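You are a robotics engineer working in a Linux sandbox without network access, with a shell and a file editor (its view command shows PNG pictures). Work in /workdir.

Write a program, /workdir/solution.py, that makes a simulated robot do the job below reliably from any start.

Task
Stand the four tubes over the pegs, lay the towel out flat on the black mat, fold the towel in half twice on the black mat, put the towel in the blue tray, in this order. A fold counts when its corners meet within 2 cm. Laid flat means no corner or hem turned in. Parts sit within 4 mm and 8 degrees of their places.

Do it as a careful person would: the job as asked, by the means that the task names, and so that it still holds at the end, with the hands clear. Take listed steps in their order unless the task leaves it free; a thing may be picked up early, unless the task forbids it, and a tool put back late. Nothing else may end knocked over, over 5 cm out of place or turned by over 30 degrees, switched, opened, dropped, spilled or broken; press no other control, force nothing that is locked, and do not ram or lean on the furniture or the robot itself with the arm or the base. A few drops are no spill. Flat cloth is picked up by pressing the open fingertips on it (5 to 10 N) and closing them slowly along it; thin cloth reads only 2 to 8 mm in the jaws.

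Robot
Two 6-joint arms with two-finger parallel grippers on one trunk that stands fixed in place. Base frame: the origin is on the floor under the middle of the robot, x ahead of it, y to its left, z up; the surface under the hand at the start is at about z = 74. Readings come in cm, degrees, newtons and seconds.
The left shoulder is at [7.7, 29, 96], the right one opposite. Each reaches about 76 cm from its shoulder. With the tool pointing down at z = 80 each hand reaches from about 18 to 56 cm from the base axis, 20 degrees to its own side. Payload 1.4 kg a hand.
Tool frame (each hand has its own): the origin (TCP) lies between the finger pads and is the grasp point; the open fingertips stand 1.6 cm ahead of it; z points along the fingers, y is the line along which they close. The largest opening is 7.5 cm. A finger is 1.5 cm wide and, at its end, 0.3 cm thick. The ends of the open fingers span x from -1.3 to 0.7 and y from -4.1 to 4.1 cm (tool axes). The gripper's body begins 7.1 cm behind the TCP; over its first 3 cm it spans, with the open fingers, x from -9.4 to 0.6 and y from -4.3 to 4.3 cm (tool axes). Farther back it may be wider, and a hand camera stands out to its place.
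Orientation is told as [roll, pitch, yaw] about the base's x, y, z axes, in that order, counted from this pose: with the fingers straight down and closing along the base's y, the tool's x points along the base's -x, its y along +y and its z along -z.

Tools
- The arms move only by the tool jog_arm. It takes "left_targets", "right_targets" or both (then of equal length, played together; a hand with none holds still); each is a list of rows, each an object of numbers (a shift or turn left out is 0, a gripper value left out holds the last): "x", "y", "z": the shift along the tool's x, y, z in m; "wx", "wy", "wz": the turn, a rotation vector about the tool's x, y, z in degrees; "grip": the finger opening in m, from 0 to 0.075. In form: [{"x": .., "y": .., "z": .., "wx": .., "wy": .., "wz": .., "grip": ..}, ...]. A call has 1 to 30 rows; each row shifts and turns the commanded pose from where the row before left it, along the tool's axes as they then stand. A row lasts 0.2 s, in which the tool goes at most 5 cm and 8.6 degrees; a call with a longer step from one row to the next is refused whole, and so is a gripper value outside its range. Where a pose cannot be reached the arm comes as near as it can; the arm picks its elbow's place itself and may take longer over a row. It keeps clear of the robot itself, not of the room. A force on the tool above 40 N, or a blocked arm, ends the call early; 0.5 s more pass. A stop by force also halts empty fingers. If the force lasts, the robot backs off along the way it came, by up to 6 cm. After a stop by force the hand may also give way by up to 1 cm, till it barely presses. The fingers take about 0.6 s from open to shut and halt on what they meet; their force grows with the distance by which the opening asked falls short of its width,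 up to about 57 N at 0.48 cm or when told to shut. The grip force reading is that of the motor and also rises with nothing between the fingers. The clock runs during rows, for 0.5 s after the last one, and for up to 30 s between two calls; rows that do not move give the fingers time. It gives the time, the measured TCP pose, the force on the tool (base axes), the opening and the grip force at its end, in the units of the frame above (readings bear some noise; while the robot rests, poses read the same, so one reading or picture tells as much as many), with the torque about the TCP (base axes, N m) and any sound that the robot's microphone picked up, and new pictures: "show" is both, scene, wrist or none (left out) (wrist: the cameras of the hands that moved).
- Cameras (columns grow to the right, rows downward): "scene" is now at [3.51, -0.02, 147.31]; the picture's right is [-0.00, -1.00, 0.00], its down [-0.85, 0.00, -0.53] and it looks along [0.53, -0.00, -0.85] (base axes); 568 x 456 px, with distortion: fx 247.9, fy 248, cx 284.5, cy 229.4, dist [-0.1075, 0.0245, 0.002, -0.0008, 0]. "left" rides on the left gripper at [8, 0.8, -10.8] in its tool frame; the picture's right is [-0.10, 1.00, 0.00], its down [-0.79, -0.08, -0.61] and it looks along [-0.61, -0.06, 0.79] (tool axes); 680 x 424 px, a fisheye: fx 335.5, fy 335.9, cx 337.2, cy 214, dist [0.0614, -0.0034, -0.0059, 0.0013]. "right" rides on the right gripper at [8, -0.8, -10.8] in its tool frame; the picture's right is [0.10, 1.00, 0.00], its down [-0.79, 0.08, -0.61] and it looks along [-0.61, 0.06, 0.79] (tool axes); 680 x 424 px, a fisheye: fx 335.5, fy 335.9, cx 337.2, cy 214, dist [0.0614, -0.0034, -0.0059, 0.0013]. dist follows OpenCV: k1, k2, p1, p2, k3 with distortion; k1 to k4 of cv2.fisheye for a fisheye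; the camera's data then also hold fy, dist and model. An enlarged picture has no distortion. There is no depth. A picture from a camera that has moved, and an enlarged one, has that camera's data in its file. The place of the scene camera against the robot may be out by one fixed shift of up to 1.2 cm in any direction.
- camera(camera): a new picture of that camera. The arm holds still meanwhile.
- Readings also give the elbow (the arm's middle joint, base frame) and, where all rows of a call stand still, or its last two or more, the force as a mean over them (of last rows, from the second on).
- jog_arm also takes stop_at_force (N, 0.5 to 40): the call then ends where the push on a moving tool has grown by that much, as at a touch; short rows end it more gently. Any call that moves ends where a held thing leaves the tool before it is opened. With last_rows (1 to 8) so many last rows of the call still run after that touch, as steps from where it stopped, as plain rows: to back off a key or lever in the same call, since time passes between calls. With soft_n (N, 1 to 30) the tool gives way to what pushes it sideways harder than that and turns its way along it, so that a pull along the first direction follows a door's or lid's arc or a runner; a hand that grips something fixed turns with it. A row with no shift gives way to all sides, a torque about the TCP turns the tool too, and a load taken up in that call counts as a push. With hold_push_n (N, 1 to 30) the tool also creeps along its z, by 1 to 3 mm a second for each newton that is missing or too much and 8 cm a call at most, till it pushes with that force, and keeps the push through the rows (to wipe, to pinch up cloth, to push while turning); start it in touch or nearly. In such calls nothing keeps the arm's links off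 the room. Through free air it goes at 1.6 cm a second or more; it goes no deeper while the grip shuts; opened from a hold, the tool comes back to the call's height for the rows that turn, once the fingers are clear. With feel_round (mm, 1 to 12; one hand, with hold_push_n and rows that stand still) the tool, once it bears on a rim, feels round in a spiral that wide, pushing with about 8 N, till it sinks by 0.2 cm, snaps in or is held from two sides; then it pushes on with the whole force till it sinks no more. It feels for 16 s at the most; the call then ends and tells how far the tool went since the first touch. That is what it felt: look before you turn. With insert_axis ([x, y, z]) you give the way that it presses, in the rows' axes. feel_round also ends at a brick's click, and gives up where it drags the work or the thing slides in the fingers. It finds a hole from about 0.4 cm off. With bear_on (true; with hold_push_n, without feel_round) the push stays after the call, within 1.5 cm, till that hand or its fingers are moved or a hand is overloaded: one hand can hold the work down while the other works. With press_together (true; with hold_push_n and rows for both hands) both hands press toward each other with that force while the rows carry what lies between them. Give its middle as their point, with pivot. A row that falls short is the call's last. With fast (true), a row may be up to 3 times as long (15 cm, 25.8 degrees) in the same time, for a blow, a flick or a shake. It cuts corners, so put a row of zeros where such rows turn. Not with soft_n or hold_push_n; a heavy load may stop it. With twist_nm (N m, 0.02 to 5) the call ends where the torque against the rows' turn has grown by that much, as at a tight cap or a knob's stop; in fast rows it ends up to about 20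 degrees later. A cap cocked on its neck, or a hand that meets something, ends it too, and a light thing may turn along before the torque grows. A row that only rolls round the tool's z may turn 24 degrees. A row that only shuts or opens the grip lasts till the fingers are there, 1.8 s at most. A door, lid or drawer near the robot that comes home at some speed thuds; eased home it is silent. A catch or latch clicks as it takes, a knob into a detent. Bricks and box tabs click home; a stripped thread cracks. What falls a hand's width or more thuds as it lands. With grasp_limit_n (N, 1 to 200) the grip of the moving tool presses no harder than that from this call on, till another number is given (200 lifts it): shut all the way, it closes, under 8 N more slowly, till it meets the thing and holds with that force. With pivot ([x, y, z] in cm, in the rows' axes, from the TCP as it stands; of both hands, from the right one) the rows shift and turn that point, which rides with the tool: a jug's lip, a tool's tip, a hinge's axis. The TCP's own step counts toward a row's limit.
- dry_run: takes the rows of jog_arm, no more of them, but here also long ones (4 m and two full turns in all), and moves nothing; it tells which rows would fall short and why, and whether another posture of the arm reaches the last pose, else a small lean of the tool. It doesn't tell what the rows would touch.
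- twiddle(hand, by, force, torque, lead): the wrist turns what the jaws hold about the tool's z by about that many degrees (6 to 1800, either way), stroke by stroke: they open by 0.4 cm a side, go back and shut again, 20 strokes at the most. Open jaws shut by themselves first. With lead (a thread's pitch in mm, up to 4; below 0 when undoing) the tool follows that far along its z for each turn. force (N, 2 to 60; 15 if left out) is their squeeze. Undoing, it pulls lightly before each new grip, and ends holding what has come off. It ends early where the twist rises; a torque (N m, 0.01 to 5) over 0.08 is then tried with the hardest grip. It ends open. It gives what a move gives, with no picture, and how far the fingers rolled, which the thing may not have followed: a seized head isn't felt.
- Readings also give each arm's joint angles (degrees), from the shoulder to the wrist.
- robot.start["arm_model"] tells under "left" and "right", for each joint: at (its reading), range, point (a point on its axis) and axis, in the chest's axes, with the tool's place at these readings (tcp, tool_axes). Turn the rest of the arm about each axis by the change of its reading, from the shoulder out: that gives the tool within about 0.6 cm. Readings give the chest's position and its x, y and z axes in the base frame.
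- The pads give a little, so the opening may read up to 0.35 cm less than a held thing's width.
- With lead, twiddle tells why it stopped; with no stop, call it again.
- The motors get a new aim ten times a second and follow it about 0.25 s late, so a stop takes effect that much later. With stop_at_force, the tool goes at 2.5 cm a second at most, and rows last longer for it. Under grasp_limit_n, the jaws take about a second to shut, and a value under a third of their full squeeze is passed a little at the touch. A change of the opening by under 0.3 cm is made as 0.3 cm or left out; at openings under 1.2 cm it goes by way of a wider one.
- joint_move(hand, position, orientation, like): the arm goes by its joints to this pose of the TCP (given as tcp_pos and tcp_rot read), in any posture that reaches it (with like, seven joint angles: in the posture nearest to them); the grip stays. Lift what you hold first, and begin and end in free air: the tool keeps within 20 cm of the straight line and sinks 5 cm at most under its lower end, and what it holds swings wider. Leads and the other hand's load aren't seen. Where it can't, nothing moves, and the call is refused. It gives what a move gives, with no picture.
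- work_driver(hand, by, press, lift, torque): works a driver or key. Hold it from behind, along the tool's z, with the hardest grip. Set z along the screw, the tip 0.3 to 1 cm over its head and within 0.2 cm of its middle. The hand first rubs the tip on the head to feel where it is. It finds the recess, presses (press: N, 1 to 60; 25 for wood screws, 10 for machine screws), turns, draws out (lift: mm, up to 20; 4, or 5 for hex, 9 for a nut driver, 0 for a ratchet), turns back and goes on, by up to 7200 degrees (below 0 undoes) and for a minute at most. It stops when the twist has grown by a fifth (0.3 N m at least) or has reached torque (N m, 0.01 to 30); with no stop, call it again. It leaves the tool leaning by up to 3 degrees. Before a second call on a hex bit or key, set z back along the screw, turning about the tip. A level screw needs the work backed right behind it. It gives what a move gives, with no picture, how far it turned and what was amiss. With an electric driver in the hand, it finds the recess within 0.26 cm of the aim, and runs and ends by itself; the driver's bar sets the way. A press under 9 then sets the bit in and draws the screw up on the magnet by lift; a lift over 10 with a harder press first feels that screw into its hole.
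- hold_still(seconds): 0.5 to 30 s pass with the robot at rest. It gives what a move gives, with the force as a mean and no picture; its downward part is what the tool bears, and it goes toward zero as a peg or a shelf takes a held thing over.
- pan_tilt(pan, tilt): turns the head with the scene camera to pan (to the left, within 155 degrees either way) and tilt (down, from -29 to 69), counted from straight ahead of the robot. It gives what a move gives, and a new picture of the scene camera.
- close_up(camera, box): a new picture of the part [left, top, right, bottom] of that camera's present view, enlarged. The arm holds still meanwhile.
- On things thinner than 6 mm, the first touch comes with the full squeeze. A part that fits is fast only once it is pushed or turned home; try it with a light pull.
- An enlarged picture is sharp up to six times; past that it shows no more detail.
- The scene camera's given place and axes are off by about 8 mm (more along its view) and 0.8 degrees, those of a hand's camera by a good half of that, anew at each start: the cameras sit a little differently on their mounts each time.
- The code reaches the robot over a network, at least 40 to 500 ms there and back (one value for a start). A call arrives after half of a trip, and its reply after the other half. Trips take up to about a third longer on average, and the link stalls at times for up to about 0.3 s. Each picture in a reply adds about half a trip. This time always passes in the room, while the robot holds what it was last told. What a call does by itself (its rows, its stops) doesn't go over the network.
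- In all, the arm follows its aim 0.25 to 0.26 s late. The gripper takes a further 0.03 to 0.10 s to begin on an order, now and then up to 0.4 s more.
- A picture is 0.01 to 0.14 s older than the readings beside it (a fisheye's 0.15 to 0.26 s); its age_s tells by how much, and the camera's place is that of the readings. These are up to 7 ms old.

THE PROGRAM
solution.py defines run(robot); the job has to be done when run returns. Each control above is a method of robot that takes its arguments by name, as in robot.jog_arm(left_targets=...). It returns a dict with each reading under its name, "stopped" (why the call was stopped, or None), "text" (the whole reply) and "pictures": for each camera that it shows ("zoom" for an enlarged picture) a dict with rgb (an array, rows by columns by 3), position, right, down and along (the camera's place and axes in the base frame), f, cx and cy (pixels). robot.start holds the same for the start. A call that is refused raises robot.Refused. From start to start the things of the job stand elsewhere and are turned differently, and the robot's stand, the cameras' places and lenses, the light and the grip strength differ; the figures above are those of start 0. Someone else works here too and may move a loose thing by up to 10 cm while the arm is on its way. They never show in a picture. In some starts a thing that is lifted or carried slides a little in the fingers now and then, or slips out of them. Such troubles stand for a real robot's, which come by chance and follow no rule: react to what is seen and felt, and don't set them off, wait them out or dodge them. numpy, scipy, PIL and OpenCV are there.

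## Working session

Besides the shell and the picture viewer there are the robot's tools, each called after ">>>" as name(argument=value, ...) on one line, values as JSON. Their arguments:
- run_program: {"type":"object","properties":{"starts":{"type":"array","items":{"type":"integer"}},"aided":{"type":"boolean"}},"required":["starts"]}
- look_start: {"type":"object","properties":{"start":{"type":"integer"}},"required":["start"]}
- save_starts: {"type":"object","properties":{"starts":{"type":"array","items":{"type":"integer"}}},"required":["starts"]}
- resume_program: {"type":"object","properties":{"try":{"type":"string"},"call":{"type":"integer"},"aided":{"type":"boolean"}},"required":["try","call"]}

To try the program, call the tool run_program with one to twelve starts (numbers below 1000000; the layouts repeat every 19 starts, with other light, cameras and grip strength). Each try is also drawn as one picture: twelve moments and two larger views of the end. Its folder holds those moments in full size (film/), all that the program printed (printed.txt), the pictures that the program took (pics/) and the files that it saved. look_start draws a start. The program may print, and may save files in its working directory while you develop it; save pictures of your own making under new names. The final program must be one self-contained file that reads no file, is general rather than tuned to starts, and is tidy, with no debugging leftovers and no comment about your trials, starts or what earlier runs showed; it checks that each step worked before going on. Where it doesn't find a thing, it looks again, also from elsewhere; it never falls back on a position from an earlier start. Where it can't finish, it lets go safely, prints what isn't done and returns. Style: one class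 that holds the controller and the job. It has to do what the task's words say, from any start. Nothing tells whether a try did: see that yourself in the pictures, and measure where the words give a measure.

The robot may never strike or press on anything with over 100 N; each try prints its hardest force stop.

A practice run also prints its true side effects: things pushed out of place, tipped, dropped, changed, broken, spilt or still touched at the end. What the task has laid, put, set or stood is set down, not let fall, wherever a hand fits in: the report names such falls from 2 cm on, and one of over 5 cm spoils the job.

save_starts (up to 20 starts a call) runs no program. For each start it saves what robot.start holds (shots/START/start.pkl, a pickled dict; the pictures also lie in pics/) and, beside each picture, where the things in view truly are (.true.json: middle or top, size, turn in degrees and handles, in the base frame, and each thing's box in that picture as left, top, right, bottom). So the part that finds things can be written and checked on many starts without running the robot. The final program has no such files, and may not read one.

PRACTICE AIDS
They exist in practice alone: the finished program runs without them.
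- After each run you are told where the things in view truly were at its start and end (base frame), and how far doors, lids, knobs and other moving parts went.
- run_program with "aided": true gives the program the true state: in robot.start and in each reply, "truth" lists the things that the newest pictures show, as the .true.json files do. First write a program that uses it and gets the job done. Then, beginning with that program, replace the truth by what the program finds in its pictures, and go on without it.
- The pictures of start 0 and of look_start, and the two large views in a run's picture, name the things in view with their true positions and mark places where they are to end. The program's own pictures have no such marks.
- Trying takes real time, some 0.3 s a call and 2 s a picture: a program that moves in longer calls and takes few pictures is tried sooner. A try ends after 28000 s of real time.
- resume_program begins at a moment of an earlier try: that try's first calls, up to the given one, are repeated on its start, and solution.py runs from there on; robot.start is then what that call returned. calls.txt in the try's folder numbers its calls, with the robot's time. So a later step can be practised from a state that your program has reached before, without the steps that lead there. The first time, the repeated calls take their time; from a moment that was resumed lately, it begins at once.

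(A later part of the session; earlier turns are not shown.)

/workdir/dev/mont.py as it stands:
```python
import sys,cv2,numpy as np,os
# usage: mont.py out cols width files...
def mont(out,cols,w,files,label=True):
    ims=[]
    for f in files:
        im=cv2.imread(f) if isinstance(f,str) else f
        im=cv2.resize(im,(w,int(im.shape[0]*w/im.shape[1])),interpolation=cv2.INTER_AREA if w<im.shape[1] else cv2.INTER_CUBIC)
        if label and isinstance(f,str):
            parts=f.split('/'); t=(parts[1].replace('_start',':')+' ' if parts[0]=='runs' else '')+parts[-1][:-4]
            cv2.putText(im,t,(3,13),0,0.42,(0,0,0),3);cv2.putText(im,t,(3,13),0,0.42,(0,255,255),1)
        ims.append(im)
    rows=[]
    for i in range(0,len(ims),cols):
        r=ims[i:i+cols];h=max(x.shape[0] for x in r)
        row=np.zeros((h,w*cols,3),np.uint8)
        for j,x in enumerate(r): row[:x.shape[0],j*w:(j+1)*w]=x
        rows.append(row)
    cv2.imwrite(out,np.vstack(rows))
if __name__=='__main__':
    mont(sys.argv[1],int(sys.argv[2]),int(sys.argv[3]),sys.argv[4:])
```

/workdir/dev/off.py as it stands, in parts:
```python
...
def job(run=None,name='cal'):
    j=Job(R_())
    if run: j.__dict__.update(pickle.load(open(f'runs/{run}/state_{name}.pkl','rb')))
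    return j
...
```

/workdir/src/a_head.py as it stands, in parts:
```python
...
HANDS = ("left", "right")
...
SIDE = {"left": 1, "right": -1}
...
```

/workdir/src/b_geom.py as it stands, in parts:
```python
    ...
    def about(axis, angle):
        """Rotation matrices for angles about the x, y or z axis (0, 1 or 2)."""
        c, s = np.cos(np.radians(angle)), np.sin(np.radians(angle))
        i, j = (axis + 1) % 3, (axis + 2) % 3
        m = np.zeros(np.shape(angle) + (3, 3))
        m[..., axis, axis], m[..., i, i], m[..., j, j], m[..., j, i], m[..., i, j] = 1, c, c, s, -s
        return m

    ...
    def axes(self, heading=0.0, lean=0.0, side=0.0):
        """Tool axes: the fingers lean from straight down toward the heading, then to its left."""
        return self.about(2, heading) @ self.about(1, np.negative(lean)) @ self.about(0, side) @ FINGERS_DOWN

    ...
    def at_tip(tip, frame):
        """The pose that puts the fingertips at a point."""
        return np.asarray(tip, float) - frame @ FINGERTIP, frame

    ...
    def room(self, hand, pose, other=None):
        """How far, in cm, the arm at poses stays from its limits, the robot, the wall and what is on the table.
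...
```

```bash
cd /workdir; cat src/e_cloth_see.py src/f_cloth.py
```

```text
    # ------------------------------------------------------------ seeing the towel

    def plan_view(self, view, middle, half, z=MAT_Z):
        """A picture laid onto the level z as seen from above: rows along x, columns along y."""
        x, y = (middle[i] + np.arange(-half[i], half[i], CELL) for i in (0, 1))
        grid = np.stack([*np.meshgrid(x, y, indexing="ij"), np.full((len(x), len(y)), z)], -1)
        rgb = cv2.remap(view["rgb"], self.project(view, grid).astype(np.float32), None, cv2.INTER_CUBIC)
        return rgb, grid

    def cloth(self, rgb, dark):
        """Where a picture in which the mat is that dark shows the towel's white or red, and how red it is."""
        light, over_red, over_blue = self.tints(rgb, 0.8)
        pale = (light > 1.8 * dark) & (over_red + over_blue < 0.22) & (over_blue > -0.2) & (over_red < 0.12)
        red = (over_red < -0.15) & (over_blue < 0.25) & (light * np.exp(-over_red) > 1.4 * dark)
        cloth = ndimage.binary_fill_holes(ndimage.binary_closing(ndimage.binary_opening(pale | red), iterations=2))
        white = np.percentile(-over_red[cloth], 30) if cloth.any() else 0
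        return cloth, np.where(cloth, -over_red - white, 0)

    @staticmethod
    def sample(plan, image, points):
        """The values that an image of a plan view has at points."""
        cells = (np.asarray(points)[..., :2] - plan["grid"][0, 0, :2]) / CELL
        return ndimage.map_coordinates(image, np.moveaxis(cells, -1, 0), order=1, output=float)

    def towel_plan(self, view):
        """The towel on the mat as seen from above."""
        rgb, grid = self.plan_view(view, self.mat[:2], self.mat[3:] + 4, MAT_Z + 0.3)
        cloth, red = self.cloth(rgb, np.percentile(rgb[50:-50, 50:-50, 1], 25) + 4)
        cloth = self.largest(cloth)
        inside = CELL * (ndimage.distance_transform_edt(cloth) - ndimage.distance_transform_edt(~cloth))
        return dict(rgb=rgb, grid=grid, cloth=cloth, red=red * cloth, inside=inside)

    def crossings(self, plan):
        """The crossings of the red stripes: each one's point and the headings of its two stripes."""
        red = ndimage.gaussian_filter(plan["red"], 0.15 / CELL)
        peaks = (red == ndimage.maximum_filter(red, round(1.5 / CELL))) & (red > 0.45)
        headings = np.arange(0, 180, 3)
        arms = np.r_[-1.5:-0.6:0.2, 0.7:1.6:0.2][:, None, None] * self.level(headings)
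        square = np.abs(np.abs(headings[:, None] - headings) - 90)
        found = []
        for point in plan["grid"][peaks]:
            stripe = np.minimum(self.sample(plan, plan["red"], point + arms), 0.3).mean(0)
            pair = np.argmax(np.where(square < 35, stripe[:, None] + stripe - 2e-5 * square ** 2, -1))
            found.append((point, headings[list(divmod(pair, len(headings)))]))
        return found

    def corners(self, plan):
        """The towel's corners that lie open on the mat, told from the ends of folds by their stripes.

        Each has its tip, the directions of its two edges, a doubt, and how much of the tip is missing.
        """
        steps = np.arange(0, 5, 0.05)
        found = []
        for point, headings in self.crossings(plan):
            for signs in itertools.product((1, -1), repeat=2):
                edges = self.level(headings) * np.array(signs)[:, None]
                outside = self.sample(plan, plan["inside"], point - steps[:, None, None] * edges) < 0
                hems = np.where(outside.any(0), steps[outside.argmax(0)], 9)
                tip = point - hems @ edges
                rim = self.sample(plan, plan["inside"], tip + np.arange(1, 6)[:, None, None] * edges)
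                missing = -self.sample(plan, plan["inside"], [tip])[0]
                doubt = (3 * np.abs(hems - np.clip(hems, *HEM)).sum() + 2 * max(3.6 - hems.sum(), 0)
                         + 2 * abs(edges[0] @ edges[1]) + 3 * np.minimum(np.abs(rim), 1).mean() + max(missing, 0))
                if doubt < 3:
                    found.append(dict(tip=tip, edges=edges[np.argsort(hems)], doubt=doubt, missing=missing, hems=np.sort(hems)))
        found.sort(key=lambda corner: corner["doubt"])
        return [corner for i, corner in enumerate(found)
                if all(self.length(corner["tip"] - better["tip"]) > 2 for better in found[:i])]

    def farthest(self, plan, direction):
        """The towel's farthest point in a direction, told like a corner."""
        points = plan["grid"][plan["cloth"]]
        tip = points[np.argmax(points @ direction)]
        inward = self.heading(points[self.length(points - tip) < 3.5].mean(0) - tip)
        return dict(tip=tip, edges=self.level(inward + np.array([45, -45])), doubt=4, missing=0)

    def see_towel(self):
        """A new look at the mat: its plan view, with the towel's open corners."""
        plan = self.towel_plan(self.close_look(self.overview, self.mat_corners(grow=4)))
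        return dict(plan, corners=self.corners(plan))

    # ---------------------------------------------------------- handling the towel

    def corner_hold(self, hand, corner, toward=None, other=None, style=(1.2, 1.2, 3.5, 0)):
        """How to pinch a corner, with one fingertip on the cloth and one just beside it.

        toward is the direction of the edge that is to be stretched between the hands, if that is known.
        """
        beside, deeper, opening, kind = style
        edges = corner["edges"] if toward is None else corner["edges"][np.argsort(-corner["edges"] @ toward)]
        middle = self.heading(edges.sum(0))
        off, flip, lean = self.every(range(-45, 46, 15), (90, -90), range(-30, 61, 10))
        inward, frames = self.level(middle + off), self.axes(middle + off + flip, lean)
        tips = np.r_[corner["tip"][:2], MAT_Z] + beside * edges.sum(0) + (deeper - opening / 2) * inward
        cost = 0.3 * np.abs(lean - 10) - 5 * self.level(middle + off + flip) @ self.level(self.bearing(hand, tips[0]))
        if toward is None:
            cost += 0.3 * np.abs(off)
        elif kind == 0:
            cost += 20 * inward @ edges[0] + 30 * (frames[..., 0] @ (edges[0] - edges[1]) > 0)
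        else:
            cost += 20 * inward @ edges[1] + 30 * (frames[..., 0] @ (edges[0] - edges[1]) > 0)
        i, room = self.best(hand, [tips, tips + 7 * UP], frames, cost, other)
        lifted = self.turn(90 * np.cross(UP, inward[i]))
        tab = None if toward is None else edges @ lifted.T @ frames[i]
        return dict(tip=tips[i], frame=frames[i], room=room, tab=tab, opening=opening, off=off[i])

    def pinch(self, holds):
        """Press the open fingertips on the cloth, close them and lift a little; True if all hands hold it."""
        def above(height):
            return {hand: self.at_tip(hold["tip"] + height * UP, hold["frame"]) for hand, hold in holds.items()}

        self.sweep(above(7), grip=max(hold["opening"] for hold in holds.values()))
        self.glide({hand: [pose] for hand, pose in above(1.2).items()}, step=2.5)
        self.settle(*holds, within=0.25, tries=3)
        self.glide({hand: [pose] for hand, pose in above(0).items()}, step=0.7)
        self.send({hand: [self.pushing(hand, -6 * UP)] * 2 for hand in holds})
        self.grip(dict.fromkeys(holds, 0))
        self.tabs.update({hand: hold["tab"] for hand, hold in holds.items()})
        self.glide({hand: [self.at_tip(self.tip(hand) + 2 * UP, hold["frame"])] for hand, hold in holds.items()}, step=1.5)
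        return all(self.holding(hand) for hand in holds)

    def holding(self, hand):
        return 0.05 < self.now[hand + "_width"] < 2

    def sheet_axes(self, hand, along, away):
        """Tool axes with which the held edge leaves the jaws in one direction and the cloth in the other."""
        tab = self.tabs.get(hand)
        if tab is None:
            tab = np.array([[0, -SIDE[hand] * 0.87, 0.5], [0, SIDE[hand] * 0.5, 0.87]])
        return Rotation.align_vectors([along, away], tab)[0].as_matrix()

    def carry(self, ways, tilts, step=3.5):
        """Lead the fingertips through points (hand: list), the cloth leaving the jaws tilted that far ahead."""
        poses = {}
        for hand, tips in ways.items():
            poses[hand], frame = [], self.aim(hand)[1]
            for tip, tilt in zip(tips, np.broadcast_to(tilts, len(tips))):
                wanted = self.sheet_axes(hand, -SIDE[hand] * LEFT, self.about(1, -tilt) @ -UP)
                poses[hand].append(self.easy(hand, tip, wanted, frame))
                frame = poses[hand][-1][1]
        self.glide(poses, step)

    def span(self):
        return self.length(self.tip("left") - self.tip("right"))

    def abreast(self, middles, width):
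        """Ways for both hands, that far apart, about a way of the middle between them."""
        return {hand: np.array(middles) + SIDE[hand] * width / 2 * LEFT for hand in HANDS}

    def stretch(self, middle, width):
        """Draw the hands apart from a width till the cloth between them is taut, and give its length."""
        while width - self.span() < 1.2 and width < 44:
            width += 2
            self.carry(self.abreast([middle], width), 20, step=1)
        return self.span()

    def home(self):
        """Where the middle of the spread towel's near edge belongs."""
        return np.array([np.clip(41, self.mat[0] - 4, self.mat[0] + 4) - TOWEL[1] / 2, self.mat[1] + 1.5, MAT_Z])

    def hang(self):
        """Lift the cloth that both hands hold clear of the mat, stretch it, and give the length between them."""
        width = np.clip(self.span() - 3, 17, 27)
        top = self.home() + [24, 0, TOWEL[0] + 4]
        self.carry({hand: [self.tip(hand) + 14 * UP, way[0]] for hand, way in self.abreast([top], width).items()}, (0, 20))
        return self.stretch(top, width)

    def lay(self, width, depth):
        """Fling the hanging cloth, which is that wide and deep, onto the mat toward the robot."""
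        near = self.home() - (depth - TOWEL[1]) / 2 * AHEAD + AHEAD
        near[0] = max(near[0], 27)
        top = near + [depth + 3, 0, depth + 4]
        self.carry(self.abreast([top], width), 20)
        self.call("hold_still", seconds=0.5)
        self.mark("hung", top, width)
        way = near + np.array([[0.9, 0, 1.03], [0.62, 0, 0.75], [0.32, 0, 0.38], [0.05, 0, 0.11]]) * [depth + 3, 0, depth]
        self.carry(self.abreast(way, width), 30, step=FLING)
        self.carry(self.abreast([near + 2 * UP], width), 40, step=1.5)

    def trail(self, hand):
        """Let the cloth hang from one hand and fling it onto the mat toward that hand's side."""
        middle = np.array([min(self.mat[0] + 2, 45), self.mat[1], MAT_Z])
        way = middle + np.array([[0, -12, 38], [0, -9, 35], [0, 0, 26], [0, 10, 16], [0, 19, 8]]) * [1, SIDE[hand], 1]
        self.tabs[hand] = None
        self.carry({hand: [np.r_[self.tip(hand)[:2], way[0, 2] - 6], way[0]]}, 30)
        self.call("hold_still", seconds=0.5)
        self.carry({hand: way[1:]}, 30, step=FLING)

    def let_go(self, *hands, away=-AHEAD):
        """Open the fingers, slip them off the cloth's edge and park."""
        self.grip(dict.fromkeys(hands, 3.0))
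        ways = {}
        for hand in hands:
            p, frame = self.aim(hand)
            tip = p + frame @ FINGERTIP
            ways[hand] = [self.at_tip(tip + away + 2.5 * UP, frame), self.easy(hand, tip + 12 * UP, frame)]
            self.tabs.pop(hand, None)
        self.glide(ways, step=2.5)
        self.park(*hands)

    def tips(self, plan):
        """The open corners, and the other points that stick out."""
        found = list(plan["corners"])
        for direction in self.level(np.arange(0, 360, 45)):
            tip = self.farthest(plan, direction)
            if all(self.length(tip["tip"] - known["tip"]) > 4 for known in found):
                found.append(tip)
        return found

    def pair(self, plan, **style):
        """Holds for both hands at the two tips that promise most: best the ends of a long edge."""
        pairs = []
        for left, right in itertools.permutations(self.tips(plan), 2):
            apart, toward = self.length(right["tip"] - left["tip"]), self.unit(right["tip"] - left["tip"])
            edge = min((left["edges"] @ toward).max(), (-right["edges"] @ toward).max()) > 0.87
            cost = (left["doubt"] + right["doubt"] - 2 * edge - 3 * edge * (abs(apart - TOWEL[0]) < 4)
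                    + 0.3 * max(22 - apart, 0) + toward[1] - 0.02 * (left["tip"][0] + right["tip"][0]))
            if apart > 15 and toward[1] < 0.3:
                pairs.append((cost, left, right, toward if edge else None))
        for _, left, right, toward in sorted(pairs, key=lambda pair: pair[0]):
            first = self.corner_hold("left", left, toward, **style)
            second = self.corner_hold("right", right, None if toward is None else -toward,
                                      self.at_tip(first["tip"], first["frame"]), **style)
            if min(first["room"], second["room"]) > 0.5:
                return {"left": first, "right": second}
        return None

    def mark(self, *a):
        pass
```

```bash
cd /workdir; cat dev/mixin.py dev/e21.py dev/e22.py dev/build.sh dev/show.sh dev/story.py dev/plans.py dev/off.py
```

```text
import pickle, time, sys, os
np.set_printoptions(precision=2, suppress=True, linewidth=200)
class Dev(Job):
    def __init__(self, robot):
        super().__init__(robot); self.calls = 0; self.t0 = time.time(); self.logf = open('log.txt', 'w'); self.tag = ''
        os.makedirs('v', exist_ok=True)
    def log(self, *a):
        print(f"[{self.calls} t={self.now.get('t')} rt={time.time()-self.t0:.0f}]", *a, file=self.logf, flush=True)
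    def call(self, tool, **kw):
        r = super().call(tool, **kw); self.calls += 1
        known = ('left_', 'right_', 'chest', 'head pan', 'left joints', 'right joints')
        odd = {k: v for k, v in r.items() if not k.startswith(known) and k not in ('t', 'text', 'pictures', 'truth', 'taken', 'stops so far') and v}
        if odd: self.log('ODD', tool, odd)
        return r
    def look(self, camera, box=None):
        v = super().look(camera, box)
        d = {k: x for k, x in v.items() if k != 'rgb'}; d['truth'] = self.now.get('truth'); d['mat'] = self.mat; d['gain'] = self.gains[camera]
        d['hands'] = {h: self.pose(h) for h in HANDS}; d['widths'] = {h: self.now.get(h + '_width') for h in HANDS}
        name = f'v/{self.calls:04d}_{camera}' + ('' if box is None else '_z')
        pickle.dump(d, open(name + '.pkl', 'wb')); cv2.imwrite(name + '.png', np.round(v['rgb'] / d['gain'])[:, :, ::-1].astype(np.uint8)); self.last = v['name'] = name
        return v
    def say(self, h, tag=''):
        p, R = self.pose(h); g, G = self.aim(h)
        self.log(tag, h, 'tip', self.tip(h), 'err', p - g, 'z', R[:, 2], 'x', R[:, 0], 'F', np.array(self.now[h + '_contact_force']), 'w', self.now[h + '_width'], 'g', self.now[h + '_gripper_force'])
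    def save(self, name):
        d = {k: v for k, v in self.__dict__.items() if k not in ('robot', 'logf', 't0', 'nudges')}
        pickle.dump(d, open(f'state_{name}.pkl', 'wb')); self.log('SAVED', name)
    def restore(self, run, name):
        self.__dict__.update(pickle.load(open(f'/workdir/runs/{run}/state_{name}.pkl', 'rb')))
        self.now.update(self.robot.start)
    def truth(self, name):
        return [t for t in (self.now.get('truth') or []) if t['name'] == name]
    def cal(self, p):
        T = np.array(self.mat_true)
        return (np.asarray(p, float) - T) @ self.turn([0, 0, self.mat[2]]).T + [self.mat[0], self.mat[1], MAT_Z]
    def corners_true(self):
        t = self.truth('towel')
        if self.truth('black mat'): self.mat_true = self.truth('black mat')[0]['top']
        return (self.cal(t[0]['own_corners']), t[0]['lies_open']) if t else (None, None)
    def note(self, tag):
        c, o = self.corners_true()
        self.log('shot', self.last, tag, '[[]]' if c is None else c.round(1).tolist(), o or 0, None if c is None else np.linalg.norm(c - np.roll(c, -1, 0), axis=1))
    def shot(self, pts, tag):
        v = self.close_look(self.overview, pts); self.note(tag); return v
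    def see_towel(self, tag=None):
        plan = super().see_towel(); self.note(tag or self.tag or 'see')
        self.log('corners', [(c['tip'][:2].round(1).tolist(), round(c['doubt'], 1), round(c['missing'], 1)) for c in plan['corners']])
        return plan
    def pinch(self, holds):
        ok = super().pinch(holds)
        for h in holds: self.say(h, f'PINCH {ok} room {holds[h]["room"]:.1f} at {holds[h]["tip"]}')
        return ok
    def mark(self, tag, top=None, *a):
        self.log('MARK', tag, *a)
        if tag == 'hung': self.shot(top + np.array([[0, 22, 6], [0, -22, 6], [-4, -22, -29], [-4, 22, -29]]), 'hung')
    @property
    def no(self): return int(os.getcwd().split('start')[-1])
    @property
    def run_no(self): return int(os.getcwd().split('/')[-1][:3])
    def true_scene(self):
        self.look('scene'); self.corners_true(); self.wall = self.mat[1] + 50
        for i, t in enumerate(self.now['truth']):
            p = t.get('centre') or t.get('top')
            if 'tube' in t['name']: self.obstacles[i] = (*self.cal(p)[:2], 2, 81)
            if 'drainer' in t['name']: self.obstacles[i] = (*self.cal(p)[:2], 6.5, 82)
def run(robot):
    j = Dev(robot)
    try: main(j)
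    except Exception as e:
        import traceback; j.log('CRASH', traceback.format_exc()); print('CRASH', repr(e)[:80])
def heap(j):
    h='left'; c,_=j.corners_true(); mid=j.cal(j.truth('towel')[0]['centre'])
    ex=j.unit((c[2]-c[1])*[1,1,0]); ey=np.cross(UP,ex); a,b=[(-4,-2),(-1,4),(-4,-4)][j.no%3]; t=mid+a*ex+b*ey
    hd,ln=j.every(j.bearing(h,t)+np.array([0,-20,20]),range(0,61,10)); F=j.axes(hd,ln); t[2]=75
    R=F[j.best(h,[t,t+10*UP],F,0.3*ln+0.1*abs(hd-hd[0]))[0]]
    for z in (76.4,75.6,74.8):
        t[2]=z
        if z>76: j.sweep({h:j.at_tip(t+9*UP,R)},grip=2.5)
        j.move(h,j.at_tip(t+2.5*UP,R),step=2,grip=2.5); j.settle(h); j.move(h,j.at_tip(t,R),step=1.5)
        j.grip({h:0}); j.say(h,f'shut {z}')
        if j.now['left_width']>0.13: break
    j.move(h,j.at_tip(t+10*UP,R))
STYLES=[(1.0,0.8,3.0,0),(1.2,1.3,3.5,0),(1.2,1.8,2.4,0),(1.2,1.2,3.5,1)]
def main(j):
    j.calibrate(); j.true_scene(); j.save('cal'); heap(j); n=0
    for it in range(9):
        try:
            held=[h for h in HANDS if j.holding(h)]; style=(1.3,1.3,4.0,0)
            if len(held)==1:
                h=held[0]; o=OTHER[h]
                if o in j.tabs: j.let_go(o)
                j.trail(h); plan=j.see_towel('trail'); j.save(f'trail{it}')
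                c=min(j.tips(plan),key=lambda c:c['doubt']+0.4*SIDE[h]*c['tip'][1]); holds={o:j.corner_hold(o,c,None,j.aim(h),style)}
            else:
                plan=j.see_towel('lay'); j.save(f'lay{it}')
                if it>1: style=STYLES[(j.no+n)%4]; n+=1
                holds=j.pair(plan,style=style)
            j.log('STYLE',style,[h['off'] for h in holds.values()],[h['tab'] is not None for h in holds.values()])
            if not j.pinch(holds):
                j.let_go(*holds,away=0*UP); continue
            w=j.hang(); j.lay(w-0.3,TOWEL[1] if w>27 or len(holds)==1 else TOWEL[0]); j.save(f'laid{it}')
            j.let_go(*HANDS)
        except Blocked as e:
            j.log('BLOCKED',e,[j.now[h+'_width'] for h in HANDS])
            if all(map(j.holding,HANDS)) or not any(map(j.holding,HANDS)): j.let_go(*HANDS)
    j.see_towel('lay'); j.save('end')
def pinch_t(j,holds,tilt=0,force=6,slow=False,pics=False):
    F={}
    for h,H in holds.items():
        u=H['frame'][:,1]*np.sign(H['frame'][:,1]@(j.mid-H['tip'])); F[h]=j.turn(tilt*np.cross(UP,u))@H['frame']
    above=lambda dz:{h:j.at_tip(H['tip']+dz*UP,F[h]) for h,H in holds.items()}
    def pic():
        if pics:
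            for h in holds: j.look(h,[240,110,440,235])
    j.sweep(above(5),grip=holds['left']['opening']); j.glide({h:[p] for h,p in above(1.2).items()},step=2.5); j.settle(*holds,within=0.25,tries=3)
    j.glide({h:[p] for h,p in above(0).items()},step=0.7); j.send({h:[j.pushing(h,-force*UP)]*2 for h in holds}); pic()
    T={h:(j.tip(h)-holds[h]['tip'],j.pose(h)[1][2,1]*57.3*np.sign(F[h][:,1]@(j.mid-holds[h]['tip']))) for h in holds}
    if slow: j.call('jog_arm',grasp_limit_n=7.5,**{h+'_targets':[{'grip':0}] for h in holds}); j.call('jog_arm',grasp_limit_n=200,**{h+'_targets':[{'grip':0}] for h in holds})
    else: j.grip(dict.fromkeys(holds,0))
    pic(); S={h:j.tip(h)-holds[h]['tip'] for h in holds}
    try: j.glide({h:[j.at_tip(j.tip(h)+2*UP,F[h])] for h in holds},step=1.5)
    except Blocked: pass
    for h in holds: j.log('RES',h,tilt,force,slow,'press',T[h][0],round(T[h][1],1),'shut',S[h],'w',j.now[h+'_width'])
def main(j):
    j.restore('036_start65','lay2'); j.mid=np.array([41,0,74.3])
    plan=j.see_towel('a'); holds=j.pair(plan,style=(1.2,1.3,3.5,0))
    V=[dict(pics=True),dict(tilt=4,pics=True),dict(tilt=-4,pics=True),dict(force=10),dict(slow=True)][j.run_no-37]
    pinch_t(j,holds,**V)
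#!/bin/bash
# usage: build.sh experiment.py
cd /workdir; cat src/*.py dev/mixin.py $1 > solution.py; python3 -m py_compile solution.py; rm -rf __pycache__
#!/bin/bash
# show.sh run cols width [glob]
cd /workdir; r=$(ls -d runs/$1* | head -1); python3 dev/mont.py pics/m.png ${2:-4} ${3:-450} $r/v/${4:-*}.png
import sys,glob,re
for r in sorted(glob.glob('/workdir/runs/'+sys.argv[1])):
    out=[]
    for l in open(r+'/log.txt'):
        if m:=re.search(r'shot \S+ (\w+) \[\[.*\]\] ([\d.]+)',l):
            if m[1]!='hung': out.append(f"| {m[1]}={m[2]}")
        elif m:=re.search(r'STYLE \((.*?)\) (.*)',l): out.append('S'+m[1].replace(', ','/')+('e' if 'True' in m[2] else ''))
        elif m:=re.search(r'PINCH.* w ([\d.]+)',l): out.append(m[1])
        elif m:=re.search(r'MARK hung ([\d.]+)',l): out.append(f"w{float(m[1]):.0f}")
        elif m:=re.search(r'BLOCKED (.*)',l): out.append('SLIP' if 'left the tool' in m[1] else 'BLOCK:'+m[1][:60])
        elif 'CRASH' in l: out.append('CRASH')
    print(r[-11:],' '.join(out))
exec(open('/workdir/dev/t7.py').read().split("if __name__")[0])
# plans.py pattern tags cols width
j=job(); ims=[]; tags=sys.argv[2].split(',')
for r in sorted(glob.glob('runs/'+sys.argv[1])):
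    C=cases(r[5:])
    for t in tags:
        k=-1
        if ':' in t: t,k=t.split(':'); k=int(k)
        c=[c for c in C if c[1]==t]
        if not c or k>=len(c): ims.append(np.zeros((44,50,3),np.uint8)); continue
        f,tag,c,o=c[k]; v=view(f); j.mat=v['mat']; text=f'{r[5:8]}:{r[14:]} {tag} {o}'
        if tag.startswith(('hung','hang','raw')):
            im=bgr(v); im=cv2.copyMakeBorder(im,0,max(0,int(im.shape[1]*.88)-im.shape[0]),0,max(0,int(im.shape[0]/.88)-im.shape[1]),0); cv2.putText(im,text,(3,16),0,0.6,(0,255,255),1); ims.append(im)
        else:
            plan=j.towel_plan(v); ims.append(draw_plan(plan,j.corners(plan),c if c.size else None,text))
mont('pics/m.png',int(sys.argv[3]),int(sys.argv[4]),ims)
import sys,glob,json,os,pickle; sys.path.insert(0,'/workdir/dev'); os.chdir('/workdir')
from mont import mont
exec(''.join(open(f).read() for f in sorted(glob.glob('src/*.py'))))
np.set_printoptions(precision=2, suppress=True, linewidth=200)
class R_: start={}
def job(run=None,name='cal'):
    j=Job(R_())
    if run: j.__dict__.update(pickle.load(open(f'runs/{run}/state_{name}.pkl','rb')))
    return j
def view(f):
    f=f[:-4] if f.endswith(('.png','.pkl')) else f
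    v=pickle.load(open(f+'.pkl','rb')); v['rgb']=cv2.imread(f+'.png')[:,:,::-1].copy(); v['name']=f
    if 'gain' not in v:
        o=sorted(glob.glob(os.path.dirname(f)+'/*_'+v['camera']+'.png'))
        if o:
            w=pickle.load(open(o[0][:-4]+'.pkl','rb')); w['rgb']=cv2.imread(o[0])[:,:,::-1]; v['gain']=GREY/job().own_grey(w)
        else: v['gain']=GREY/np.median(v['rgb'][v['rgb'].max(-1)<110],0)
    v['rgb']=(v['rgb']*v['gain']).astype(np.float32); return v
def truth(i):
    d={}
    for c in ['scene','left','right']:
        for o in json.load(open(f'/workdir/shots/{i%19}/pics/000_{c}.true.json'))['things']:
            o=dict(o);o.pop('box',None); d[json.dumps(o)]=o
    T={}
    for o in d.values(): T.setdefault(o['name'],[]).append(o)
    return T
def bgr(v): return np.clip(v['rgb'][:,:,::-1],0,255).astype(np.uint8).copy()
def draw_plan(plan,corners=(),true=None,text=''):
    im=bgr(plan)[::-1,::-1].copy(); H,W=im.shape[:2]; P=lambda p: ip((W-1-(p[1]-plan['grid'][0,0,1])/CELL,H-1-(p[0]-plan['grid'][0,0,0])/CELL))
    cv2.drawContours(im,cv2.findContours(plan['cloth'][::-1,::-1].astype(np.uint8),cv2.RETR_LIST,cv2.CHAIN_APPROX_NONE)[0],-1,(0,160,0),1)
    for p in ([] if true is None else true): cv2.circle(im,P(p),4,(255,0,0),1)
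    for c in corners:
        cv2.line(im,P(c['tip']),P(c['tip']+5*c['edges'][0]),(0,255,255),2); cv2.line(im,P(c['tip']),P(c['tip']+2.5*c['edges'][1]),(255,255,0),2)
        cv2.putText(im,f"{c['doubt']:.1f}/{c['missing']:.1f}",tuple(np.add(P(c['tip']),(-30,-6)).tolist()),0,0.5,(255,0,255),1)
    cv2.putText(im,text,(3,14),0,0.5,(0,255,255),1); return im
def ip(p): return tuple(int(round(float(x))) for x in p)
```

View /workdir/start0/pics/000_scene.png

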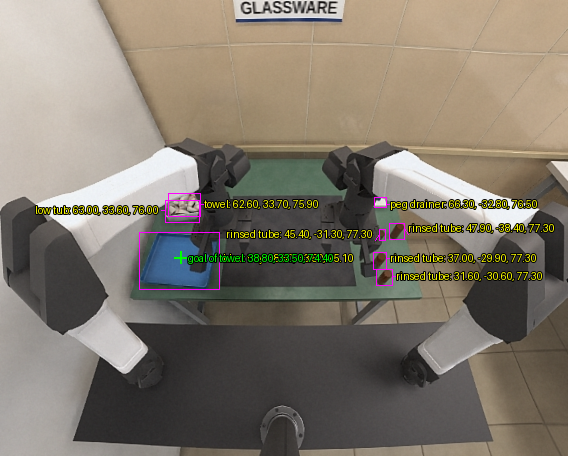

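```bash
cd /workdir; grep -h "SAVED\|shot" runs/036_start6[3459]/log.txt | cut -c1-200 | grep -B1 SAVED | grep -A1 " lay " | head -90; cat dev/t7.py; nproc; free -g
```

```text
[90 t=141.8 rt=222] shot v/0090_scene_z lay [[51.2, 13.5, 74.4], [30.6, 1.4, 74.5], [33.2, -11.0, 75.5], [59.0, 3.4, 75.4]] 0.62 [23.89 12.71 29.55 12.8 ]
[90 t=141.8 rt=222] SAVED lay1
[101 t=163.2 rt=249] shot v/0101_scene_z lay [[51.2, 13.5, 74.4], [30.5, 1.0, 74.4], [33.1, -11.8, 76.1], [58.8, 3.8, 75.2]] 0.62 [24.18 13.17 30.08 12.35]
[101 t=163.2 rt=249] SAVED lay2
--
[124 t=208.0 rt=337] shot v/0124_scene_z lay [[55.8, 17.1, 74.4], [54.5, -16.6, 74.5], [30.6, -16.4, 76.1], [30.3, 15.6, 74.6]] 0.94 [33.73 23.95 32.04 25.54]
[124 t=208.0 rt=337] SAVED lay3
[136 t=228.7 rt=367] shot v/0136_scene_z lay [[56.3, 16.8, 74.4], [55.4, -16.2, 75.3], [30.7, -16.8, 75.4], [30.6, 16.0, 74.6]] 0.96 [33.02 24.71 32.81 25.71]
[136 t=228.7 rt=367] SAVED lay4
--
[156 t=263.1 rt=433] shot v/0156_scene_z lay [[31.0, 16.7, 74.9], [30.6, -16.1, 74.4], [56.3, -17.3, 74.6], [56.6, 16.2, 74.6]] 1.0 [32.81 25.73 33.5  25.61]
[156 t=263.1 rt=433] SAVED lay5
[169 t=289.6 rt=463] shot v/0169_scene_z lay [[31.0, 16.8, 74.9], [30.6, -16.1, 74.4], [56.2, -17.4, 74.5], [56.6, 16.1, 74.5]] 1.0 [32.91 25.63 33.5  25.61]
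[169 t=289.6 rt=463] SAVED lay6
--
[190 t=330.6 rt=535] shot v/0190_scene_z lay [[56.0, 16.6, 74.4], [56.0, -16.8, 75.2], [30.5, -16.7, 75.5], [31.3, 14.9, 75.3]] 1.0 [33.41 25.5  31.61 24.77]
[190 t=330.6 rt=535] SAVED lay7
--
[211 t=365.2 rt=595] shot v/0211_scene_z lay [[30.9, 16.7, 74.4], [30.5, -16.2, 74.4], [56.1, -17.1, 74.4], [55.2, 14.7, 74.4]] 1.0 [32.9  25.62 31.81 24.38]
[211 t=365.2 rt=595] SAVED lay8
--
[233 t=401.6 rt=672] shot v/0233_scene_z lay [[57.2, 16.7, 74.7], [55.9, -16.6, 75.3], [30.9, -16.4, 75.3], [32.5, 15.5, 75.1]] 1.0 [33.33 25.   31.94 24.73]
[233 t=401.6 rt=672] SAVED end
--
[90 t=137.6 rt=243] shot v/0090_scene_z lay [[38.0, 20.0, 74.6], [45.0, 5.9, 74.7], [29.8, -9.4, 74.8], [40.8, 18.5, 74.9]] 0.42 [15.79 21.57 30.05  3.28]
[90 t=137.6 rt=243] SAVED lay1
--
[111 t=171.9 rt=307] shot v/0111_scene_z lay [[52.7, 22.0, 74.4], [51.4, -11.3, 74.7], [26.9, -11.3, 74.4], [27.4, 20.9, 74.8]] 0.99 [33.32 24.5  32.2  25.34]
[111 t=171.9 rt=307] SAVED lay2
[124 t=192.1 rt=334] shot v/0124_scene_z lay [[52.9, 21.5, 74.4], [51.0, -10.3, 75.3], [27.1, -11.7, 74.4], [27.9, 21.1, 74.8]] 0.98 [31.86 23.87 32.81 25.01]
[124 t=192.1 rt=334] SAVED lay3
--
[144 t=224.2 rt=393] shot v/0144_scene_z lay [[52.2, 23.7, 74.4], [52.0, -8.9, 75.3], [29.1, -11.2, 74.4], [26.9, 20.9, 74.4]] 0.98 [32.61 22.95 32.2  25.48]
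[144 t=224.2 rt=393] SAVED lay4
[159 t=247.6 rt=417] shot v/0159_scene_z lay [[52.2, 23.8, 74.4], [51.9, -8.9, 75.2], [29.1, -11.2, 74.4], [26.9, 21.0, 74.6]] 0.98 [32.71 22.85 32.3  25.48]
[159 t=247.6 rt=417] SAVED lay5
--
[180 t=282.4 rt=481] shot v/0180_scene_z lay [[27.6, 20.7, 76.8], [26.5, -10.1, 74.4], [51.2, -11.9, 75.7], [51.7, 21.0, 75.4]] 0.98 [30.91 24.89 32.9  24.15]
[180 t=282.4 rt=481] SAVED lay6
[193 t=303.5 rt=506] shot v/0193_scene_z lay [[27.6, 20.8, 76.8], [26.5, -10.1, 74.4], [51.1, -12.1, 75.6], [51.6, 20.4, 75.4]] 0.98 [31.01 24.79 32.5  24.04]
[193 t=303.5 rt=506] SAVED lay7
[204 t=322.4 rt=526] shot v/0204_scene_z lay [[27.6, 20.9, 76.8], [26.5, -10.1, 74.4], [50.8, -12.1, 75.6], [51.5, 20.3, 75.3]] 0.97 [31.11 24.5  32.4  23.95]
[204 t=322.4 rt=526] SAVED lay8
[214 t=336.3 rt=547] shot v/0214_scene_z lay [[27.5, 21.2, 76.6], [26.5, -10.1, 74.4], [49.8, -12.0, 75.7], [51.6, 19.9, 75.2]] 0.94 [31.39 23.5  31.94 24.17]
[214 t=336.3 rt=547] SAVED end
--
[91 t=128.6 rt=203] shot v/0091_scene_z lay [[38.0, -0.9, 74.4], [31.2, 6.4, 74.5], [50.3, 7.4, 74.4], [28.9, -16.0, 74.4]] 0.59 [ 9.97 19.14 31.72 17.66]
[91 t=128.6 rt=203] SAVED lay1
--
[111 t=161.7 rt=266] shot v/0111_scene_z lay [[52.6, -18.2, 74.7], [52.9, 15.5, 74.4], [28.8, 15.8, 75.5], [27.8, -15.7, 75.3]] 1.0 [33.7  24.13 31.51 24.91]
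[111 t=161.7 rt=266] SAVED lay2
[122 t=180.1 rt=288] shot v/0122_scene_z lay [[52.1, -18.2, 75.1], [52.7, 15.0, 74.4], [28.8, 15.8, 75.5], [27.8, -15.7, 75.3]] 0.99 [33.21 23.93 31.51 24.41]
[122 t=180.1 rt=288] SAVED lay3
[135 t=204.1 rt=324] shot v/0135_scene_z lay [[51.9, -18.5, 74.6], [52.8, 15.0, 74.4], [28.8, 15.8, 75.5], [28.1, -15.8, 75.3]] 0.99 [33.51 24.03 31.6  23.94]
[135 t=204.1 rt=324] SAVED lay4
--
[154 t=237.3 rt=392] shot v/0154_scene_z lay [[27.5, -17.0, 75.7], [28.8, 14.2, 75.2], [53.2, 15.3, 74.4], [52.8, -17.3, 74.4]] 0.99 [31.22 24.45 32.6  25.33]
[154 t=237.3 rt=392] SAVED lay5
[166 t=256.0 rt=415] shot v/0166_scene_z lay [[27.5, -17.0, 75.7], [28.8, 14.2, 75.2], [53.2, 15.1, 74.4], [52.3, -17.3, 74.4]] 0.99 [31.22 24.44 32.41 24.83]
[166 t=256.0 rt=415] SAVED lay6
--
[189 t=289.6 rt=474] shot v/0189_scene_z lay [[53.7, -16.4, 74.4], [52.6, 16.5, 74.4], [27.9, 16.5, 75.7], [29.1, -15.9, 75.0]] 0.99 [32.93 24.73 32.44 24.61]
[189 t=289.6 rt=474] SAVED lay7
--
[230 t=357.9 rt=607] shot v/0230_scene_z lay [[48.2, -5.7, 75.0], [28.7, 15.9, 74.4], [42.6, 3.6, 74.4], [28.9, -20.6, 75.2]] 0.57 [29.09 18.57 27.76 24.35]
[230 t=357.9 rt=607] SAVED end
--
[95 t=139.8 rt=241] shot v/0095_scene_z lay [[47.8, -0.2, 74.7], [31.6, -2.6, 74.6], [39.3, -9.5, 74.6], [31.2, -20.0, 74.8]] 0.47 [16.48 10.34 13.26 25.9 ]
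[95 t=139.8 rt=241] SAVED lay1
--
[115 t=173.1 rt=302] shot v/0115_scene_z lay [[24.9, 7.8, 74.4], [58.4, 6.2, 74.4], [57.3, -19.5, 74.4], [23.9, -17.4, 74.1]] 1.0 [33.54 25.73 33.47 25.23]
[115 t=173.1 rt=302] SAVED lay2
--
[136 t=209.9 rt=375] shot v/0136_scene_z lay [[53.1, 13.3, 74.4], [53.8, -20.3, 74.4], [28.3, -20.9, 74.5], [28.5, 11.0, 74.4]] 1.0 [33.61 25.51 31.9  24.71]
[136 t=209.9 rt=375] SAVED lay3
[151 t=236.1 rt=410] shot v/0151_scene_z lay [[53.2, 13.5, 74.4], [53.6, -20.3, 74.4], [28.4, -20.9, 74.5], [28.5, 11.0, 74.4]] 1.0 [33.8  25.21 31.9  24.83]
[151 t=236.1 rt=410] SAVED lay4
--
[172 t=272.7 rt=478] shot v/0172_scene_z lay [[26.7, 11.8, 74.5], [29.3, -20.0, 75.3], [53.5, -21.2, 75.0], [51.5, 10.7, 76.2]] 1.0 [31.91 24.23 31.98 24.88]
[172 t=272.7 rt=478] SAVED lay5
[183 t=291.6 rt=504] shot v/0183_scene_z lay [[26.7, 11.8, 74.5], [29.3, -20.0, 75.3], [53.2, -21.0, 75.4], [51.7, 11.2, 75.1]] 1.0 [31.91 23.92 32.23 25.01]
[183 t=291.6 rt=504] SAVED lay6
--
[204 t=323.5 rt=562] shot v/0204_scene_z lay [[54.2, 12.1, 74.4], [53.4, -20.6, 74.4], [28.1, -22.0, 74.4], [28.3, 10.8, 74.9]] 1.0 [32.71 25.34 32.81 25.94]
[204 t=323.5 rt=562] SAVED lay7
[217 t=348.5 rt=593] shot v/0217_scene_z lay [[54.0, 12.1, 74.4], [53.2, -20.7, 74.4], [28.1, -22.0, 74.4], [28.3, 10.9, 74.6]] 1.0 [32.81 25.13 32.9  25.73]
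[217 t=348.5 rt=593] SAVED lay8
--
[237 t=381.4 rt=660] shot v/0237_scene_z lay [[51.1, 14.5, 74.4], [52.8, -18.8, 74.4], [28.0, -21.6, 74.4], [26.3, 10.4, 74.8]] 0.99 [33.34 24.96 32.04 25.14]
[237 t=381.4 rt=660] SAVED end
exec(open('/workdir/dev/off.py').read())
import re
def cases(pat):
    out=[]
    for r in sorted(glob.glob('runs/'+pat)):
        if not os.path.exists(r+'/log.txt'): continue
        for l in open(r+'/log.txt'):
            m=re.search(r'shot (\S+) (\w*) (\[\[.*\]\]) ([\d.]+)',l)
            if m: out.append((r+'/'+m[1],m[2],np.array(json.loads(m[3])),float(m[4])))
    return out
if __name__=='__main__':
    j=job(); ims=[]
    C=[c for c in cases('026*') if c[1]=='trail'][:8]+[c for c in cases('026_start4[0257]') if c[1]=='pass1']
    for f,tag,c,o in C:
        v=view(f); rgb,grid=j.plan_view(v,v['mat'][:2],(19,23)); im=rgb[:,:,::-1].copy()
        for k,p in enumerate(c):
            q=ip(((p[:2]-grid[0,0,:2])/CELL)[::-1]); cv2.circle(im,q,4,(255,0,0),1); cv2.putText(im,str(k),(q[0]+5,q[1]),0,0.5,(255,100,0),1)
        ims.append(im[::-1,::-1].copy() if 0 else im)
    mont('pics/m.png',4,460,ims)
2
               total        used        free      shared  buff/cache   available
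Mem:               3           0           3           0           0           3
Swap:              0           0           0
```

```bash
cd /workdir; cat > dev/t14.py <<'E'
exec(open('/workdir/dev/off.py').read())
j=job(); j.wall=48
T=np.arange(-70,71,5)
for h in HANDS:
  for y in (SIDE[h]*10,SIDE[h]*20):
    for x in (24,27,30,33,40,46,50,53,56):
        out=[]
        for hd in (-90,90):
            ok=np.zeros(len(T),bool)
            for lean in range(-30,41,10):
                F=j.about(1,-T)@j.axes(hd*SIDE[h],lean)
                ok|=j.room(h,j.at_tip([x,y,75.5],F))>1
            out.append((T[ok].min(),T[ok].max()) if ok.any() else None)
        print(h,y,x,out)
print('fold2: right hand moving to the left; tilt>0 = fingers point right')
for h in HANDS:
  for x in (33,44):
    for y in (-22,-14,14,22):
        out=[]
        for hd in (0,180):
            ok=np.zeros(len(T),bool)
            for lean in range(-30,41,10):
                F=j.about(0,-T)@j.axes(hd,lean)
                ok|=j.room(h,j.at_tip([x,y,75.5],F))>1
            out.append((T[ok].min(),T[ok].max()) if ok.any() else None)
        print(h,x,y,out)
E
python3 dev/t14.py 2>&1 | sed 's/np.int64//g'
```

```text
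left 10 24 [((-60), (-10)), ((-60), (-20))]
left 10 27 [((-60), (5)), ((-55), (5))]
left 10 30 [((-55), (25)), ((-50), (25))]
left 10 33 [((-50), (35)), ((-50), (35))]
left 10 40 [((-40), (55)), ((-35), (55))]
left 10 46 [((-30), (65)), ((-30), (65))]
left 10 50 [((-20), (65)), ((-25), (65))]
left 10 53 [((-15), (65)), ((-15), (65))]
left 10 56 [((-5), (65)), ((-10), (65))]
left 20 24 [((-60), (-10)), ((-60), (-10))]
left 20 27 [((-55), (5)), ((-55), (5))]
left 20 30 [((-50), (25)), ((-50), (25))]
left 20 33 [((-45), (35)), ((-50), (35))]
left 20 40 [((-35), (55)), ((-35), (55))]
left 20 46 [((-25), (65)), ((-25), (60))]
left 20 50 [((-20), (65)), ((-20), (65))]
left 20 53 [((-10), (65)), ((-15), (65))]
left 20 56 [((-5), (65)), ((-5), (65))]
right -10 24 [((-60), (-10)), ((-60), (-20))]
right -10 27 [((-60), (5)), ((-55), (5))]
right -10 30 [((-55), (25)), ((-50), (25))]
right -10 33 [((-50), (35)), ((-50), (35))]
right -10 40 [((-40), (55)), ((-35), (55))]
right -10 46 [((-30), (65)), ((-30), (65))]
right -10 50 [((-20), (65)), ((-25), (65))]
right -10 53 [((-15), (65)), ((-15), (65))]
right -10 56 [((-5), (65)), ((-10), (65))]
right -20 24 [((-60), (-10)), ((-60), (-10))]
right -20 27 [((-55), (5)), ((-55), (5))]
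right -20 30 [((-50), (25)), ((-50), (25))]
right -20 33 [((-45), (35)), ((-50), (35))]
right -20 40 [((-35), (55)), ((-35), (55))]
right -20 46 [((-25), (65)), ((-25), (60))]
right -20 50 [((-20), (65)), ((-20), (65))]
right -20 53 [((-10), (65)), ((-15), (65))]
right -20 56 [((-5), (65)), ((-5), (65))]
fold2: right hand moving to the left; tilt>0 = fingers point right
left 33 -22 [((15), (65)), ((5), (65))]
left 33 -14 [((0), (65)), ((-10), (65))]
left 33 14 [((-55), (65)), ((-60), (-55))]
left 33 22 [((-65), (65)), ((-65), (-60))]
left 44 -22 [((15), (65)), ((35), (65))]
left 44 -14 [((-10), (65)), ((60), (60))]
left 44 14 [((-60), (65)), None]
left 44 22 [((-60), (65)), None]
right 33 -22 [((-65), (65)), ((60), (65))]
right 33 -14 [((-65), (55)), ((55), (60))]
right 33 14 [((-65), (0)), ((-65), (10))]
right 33 22 [((-65), (-15)), ((-65), (-5))]
right 44 -22 [((-65), (60)), None]
right 44 -14 [((-65), (60)), None]
right 44 14 [((-65), (10)), ((-60), (-60))]
right 44 22 [((-65), (-15)), ((-65), (-35))]
```

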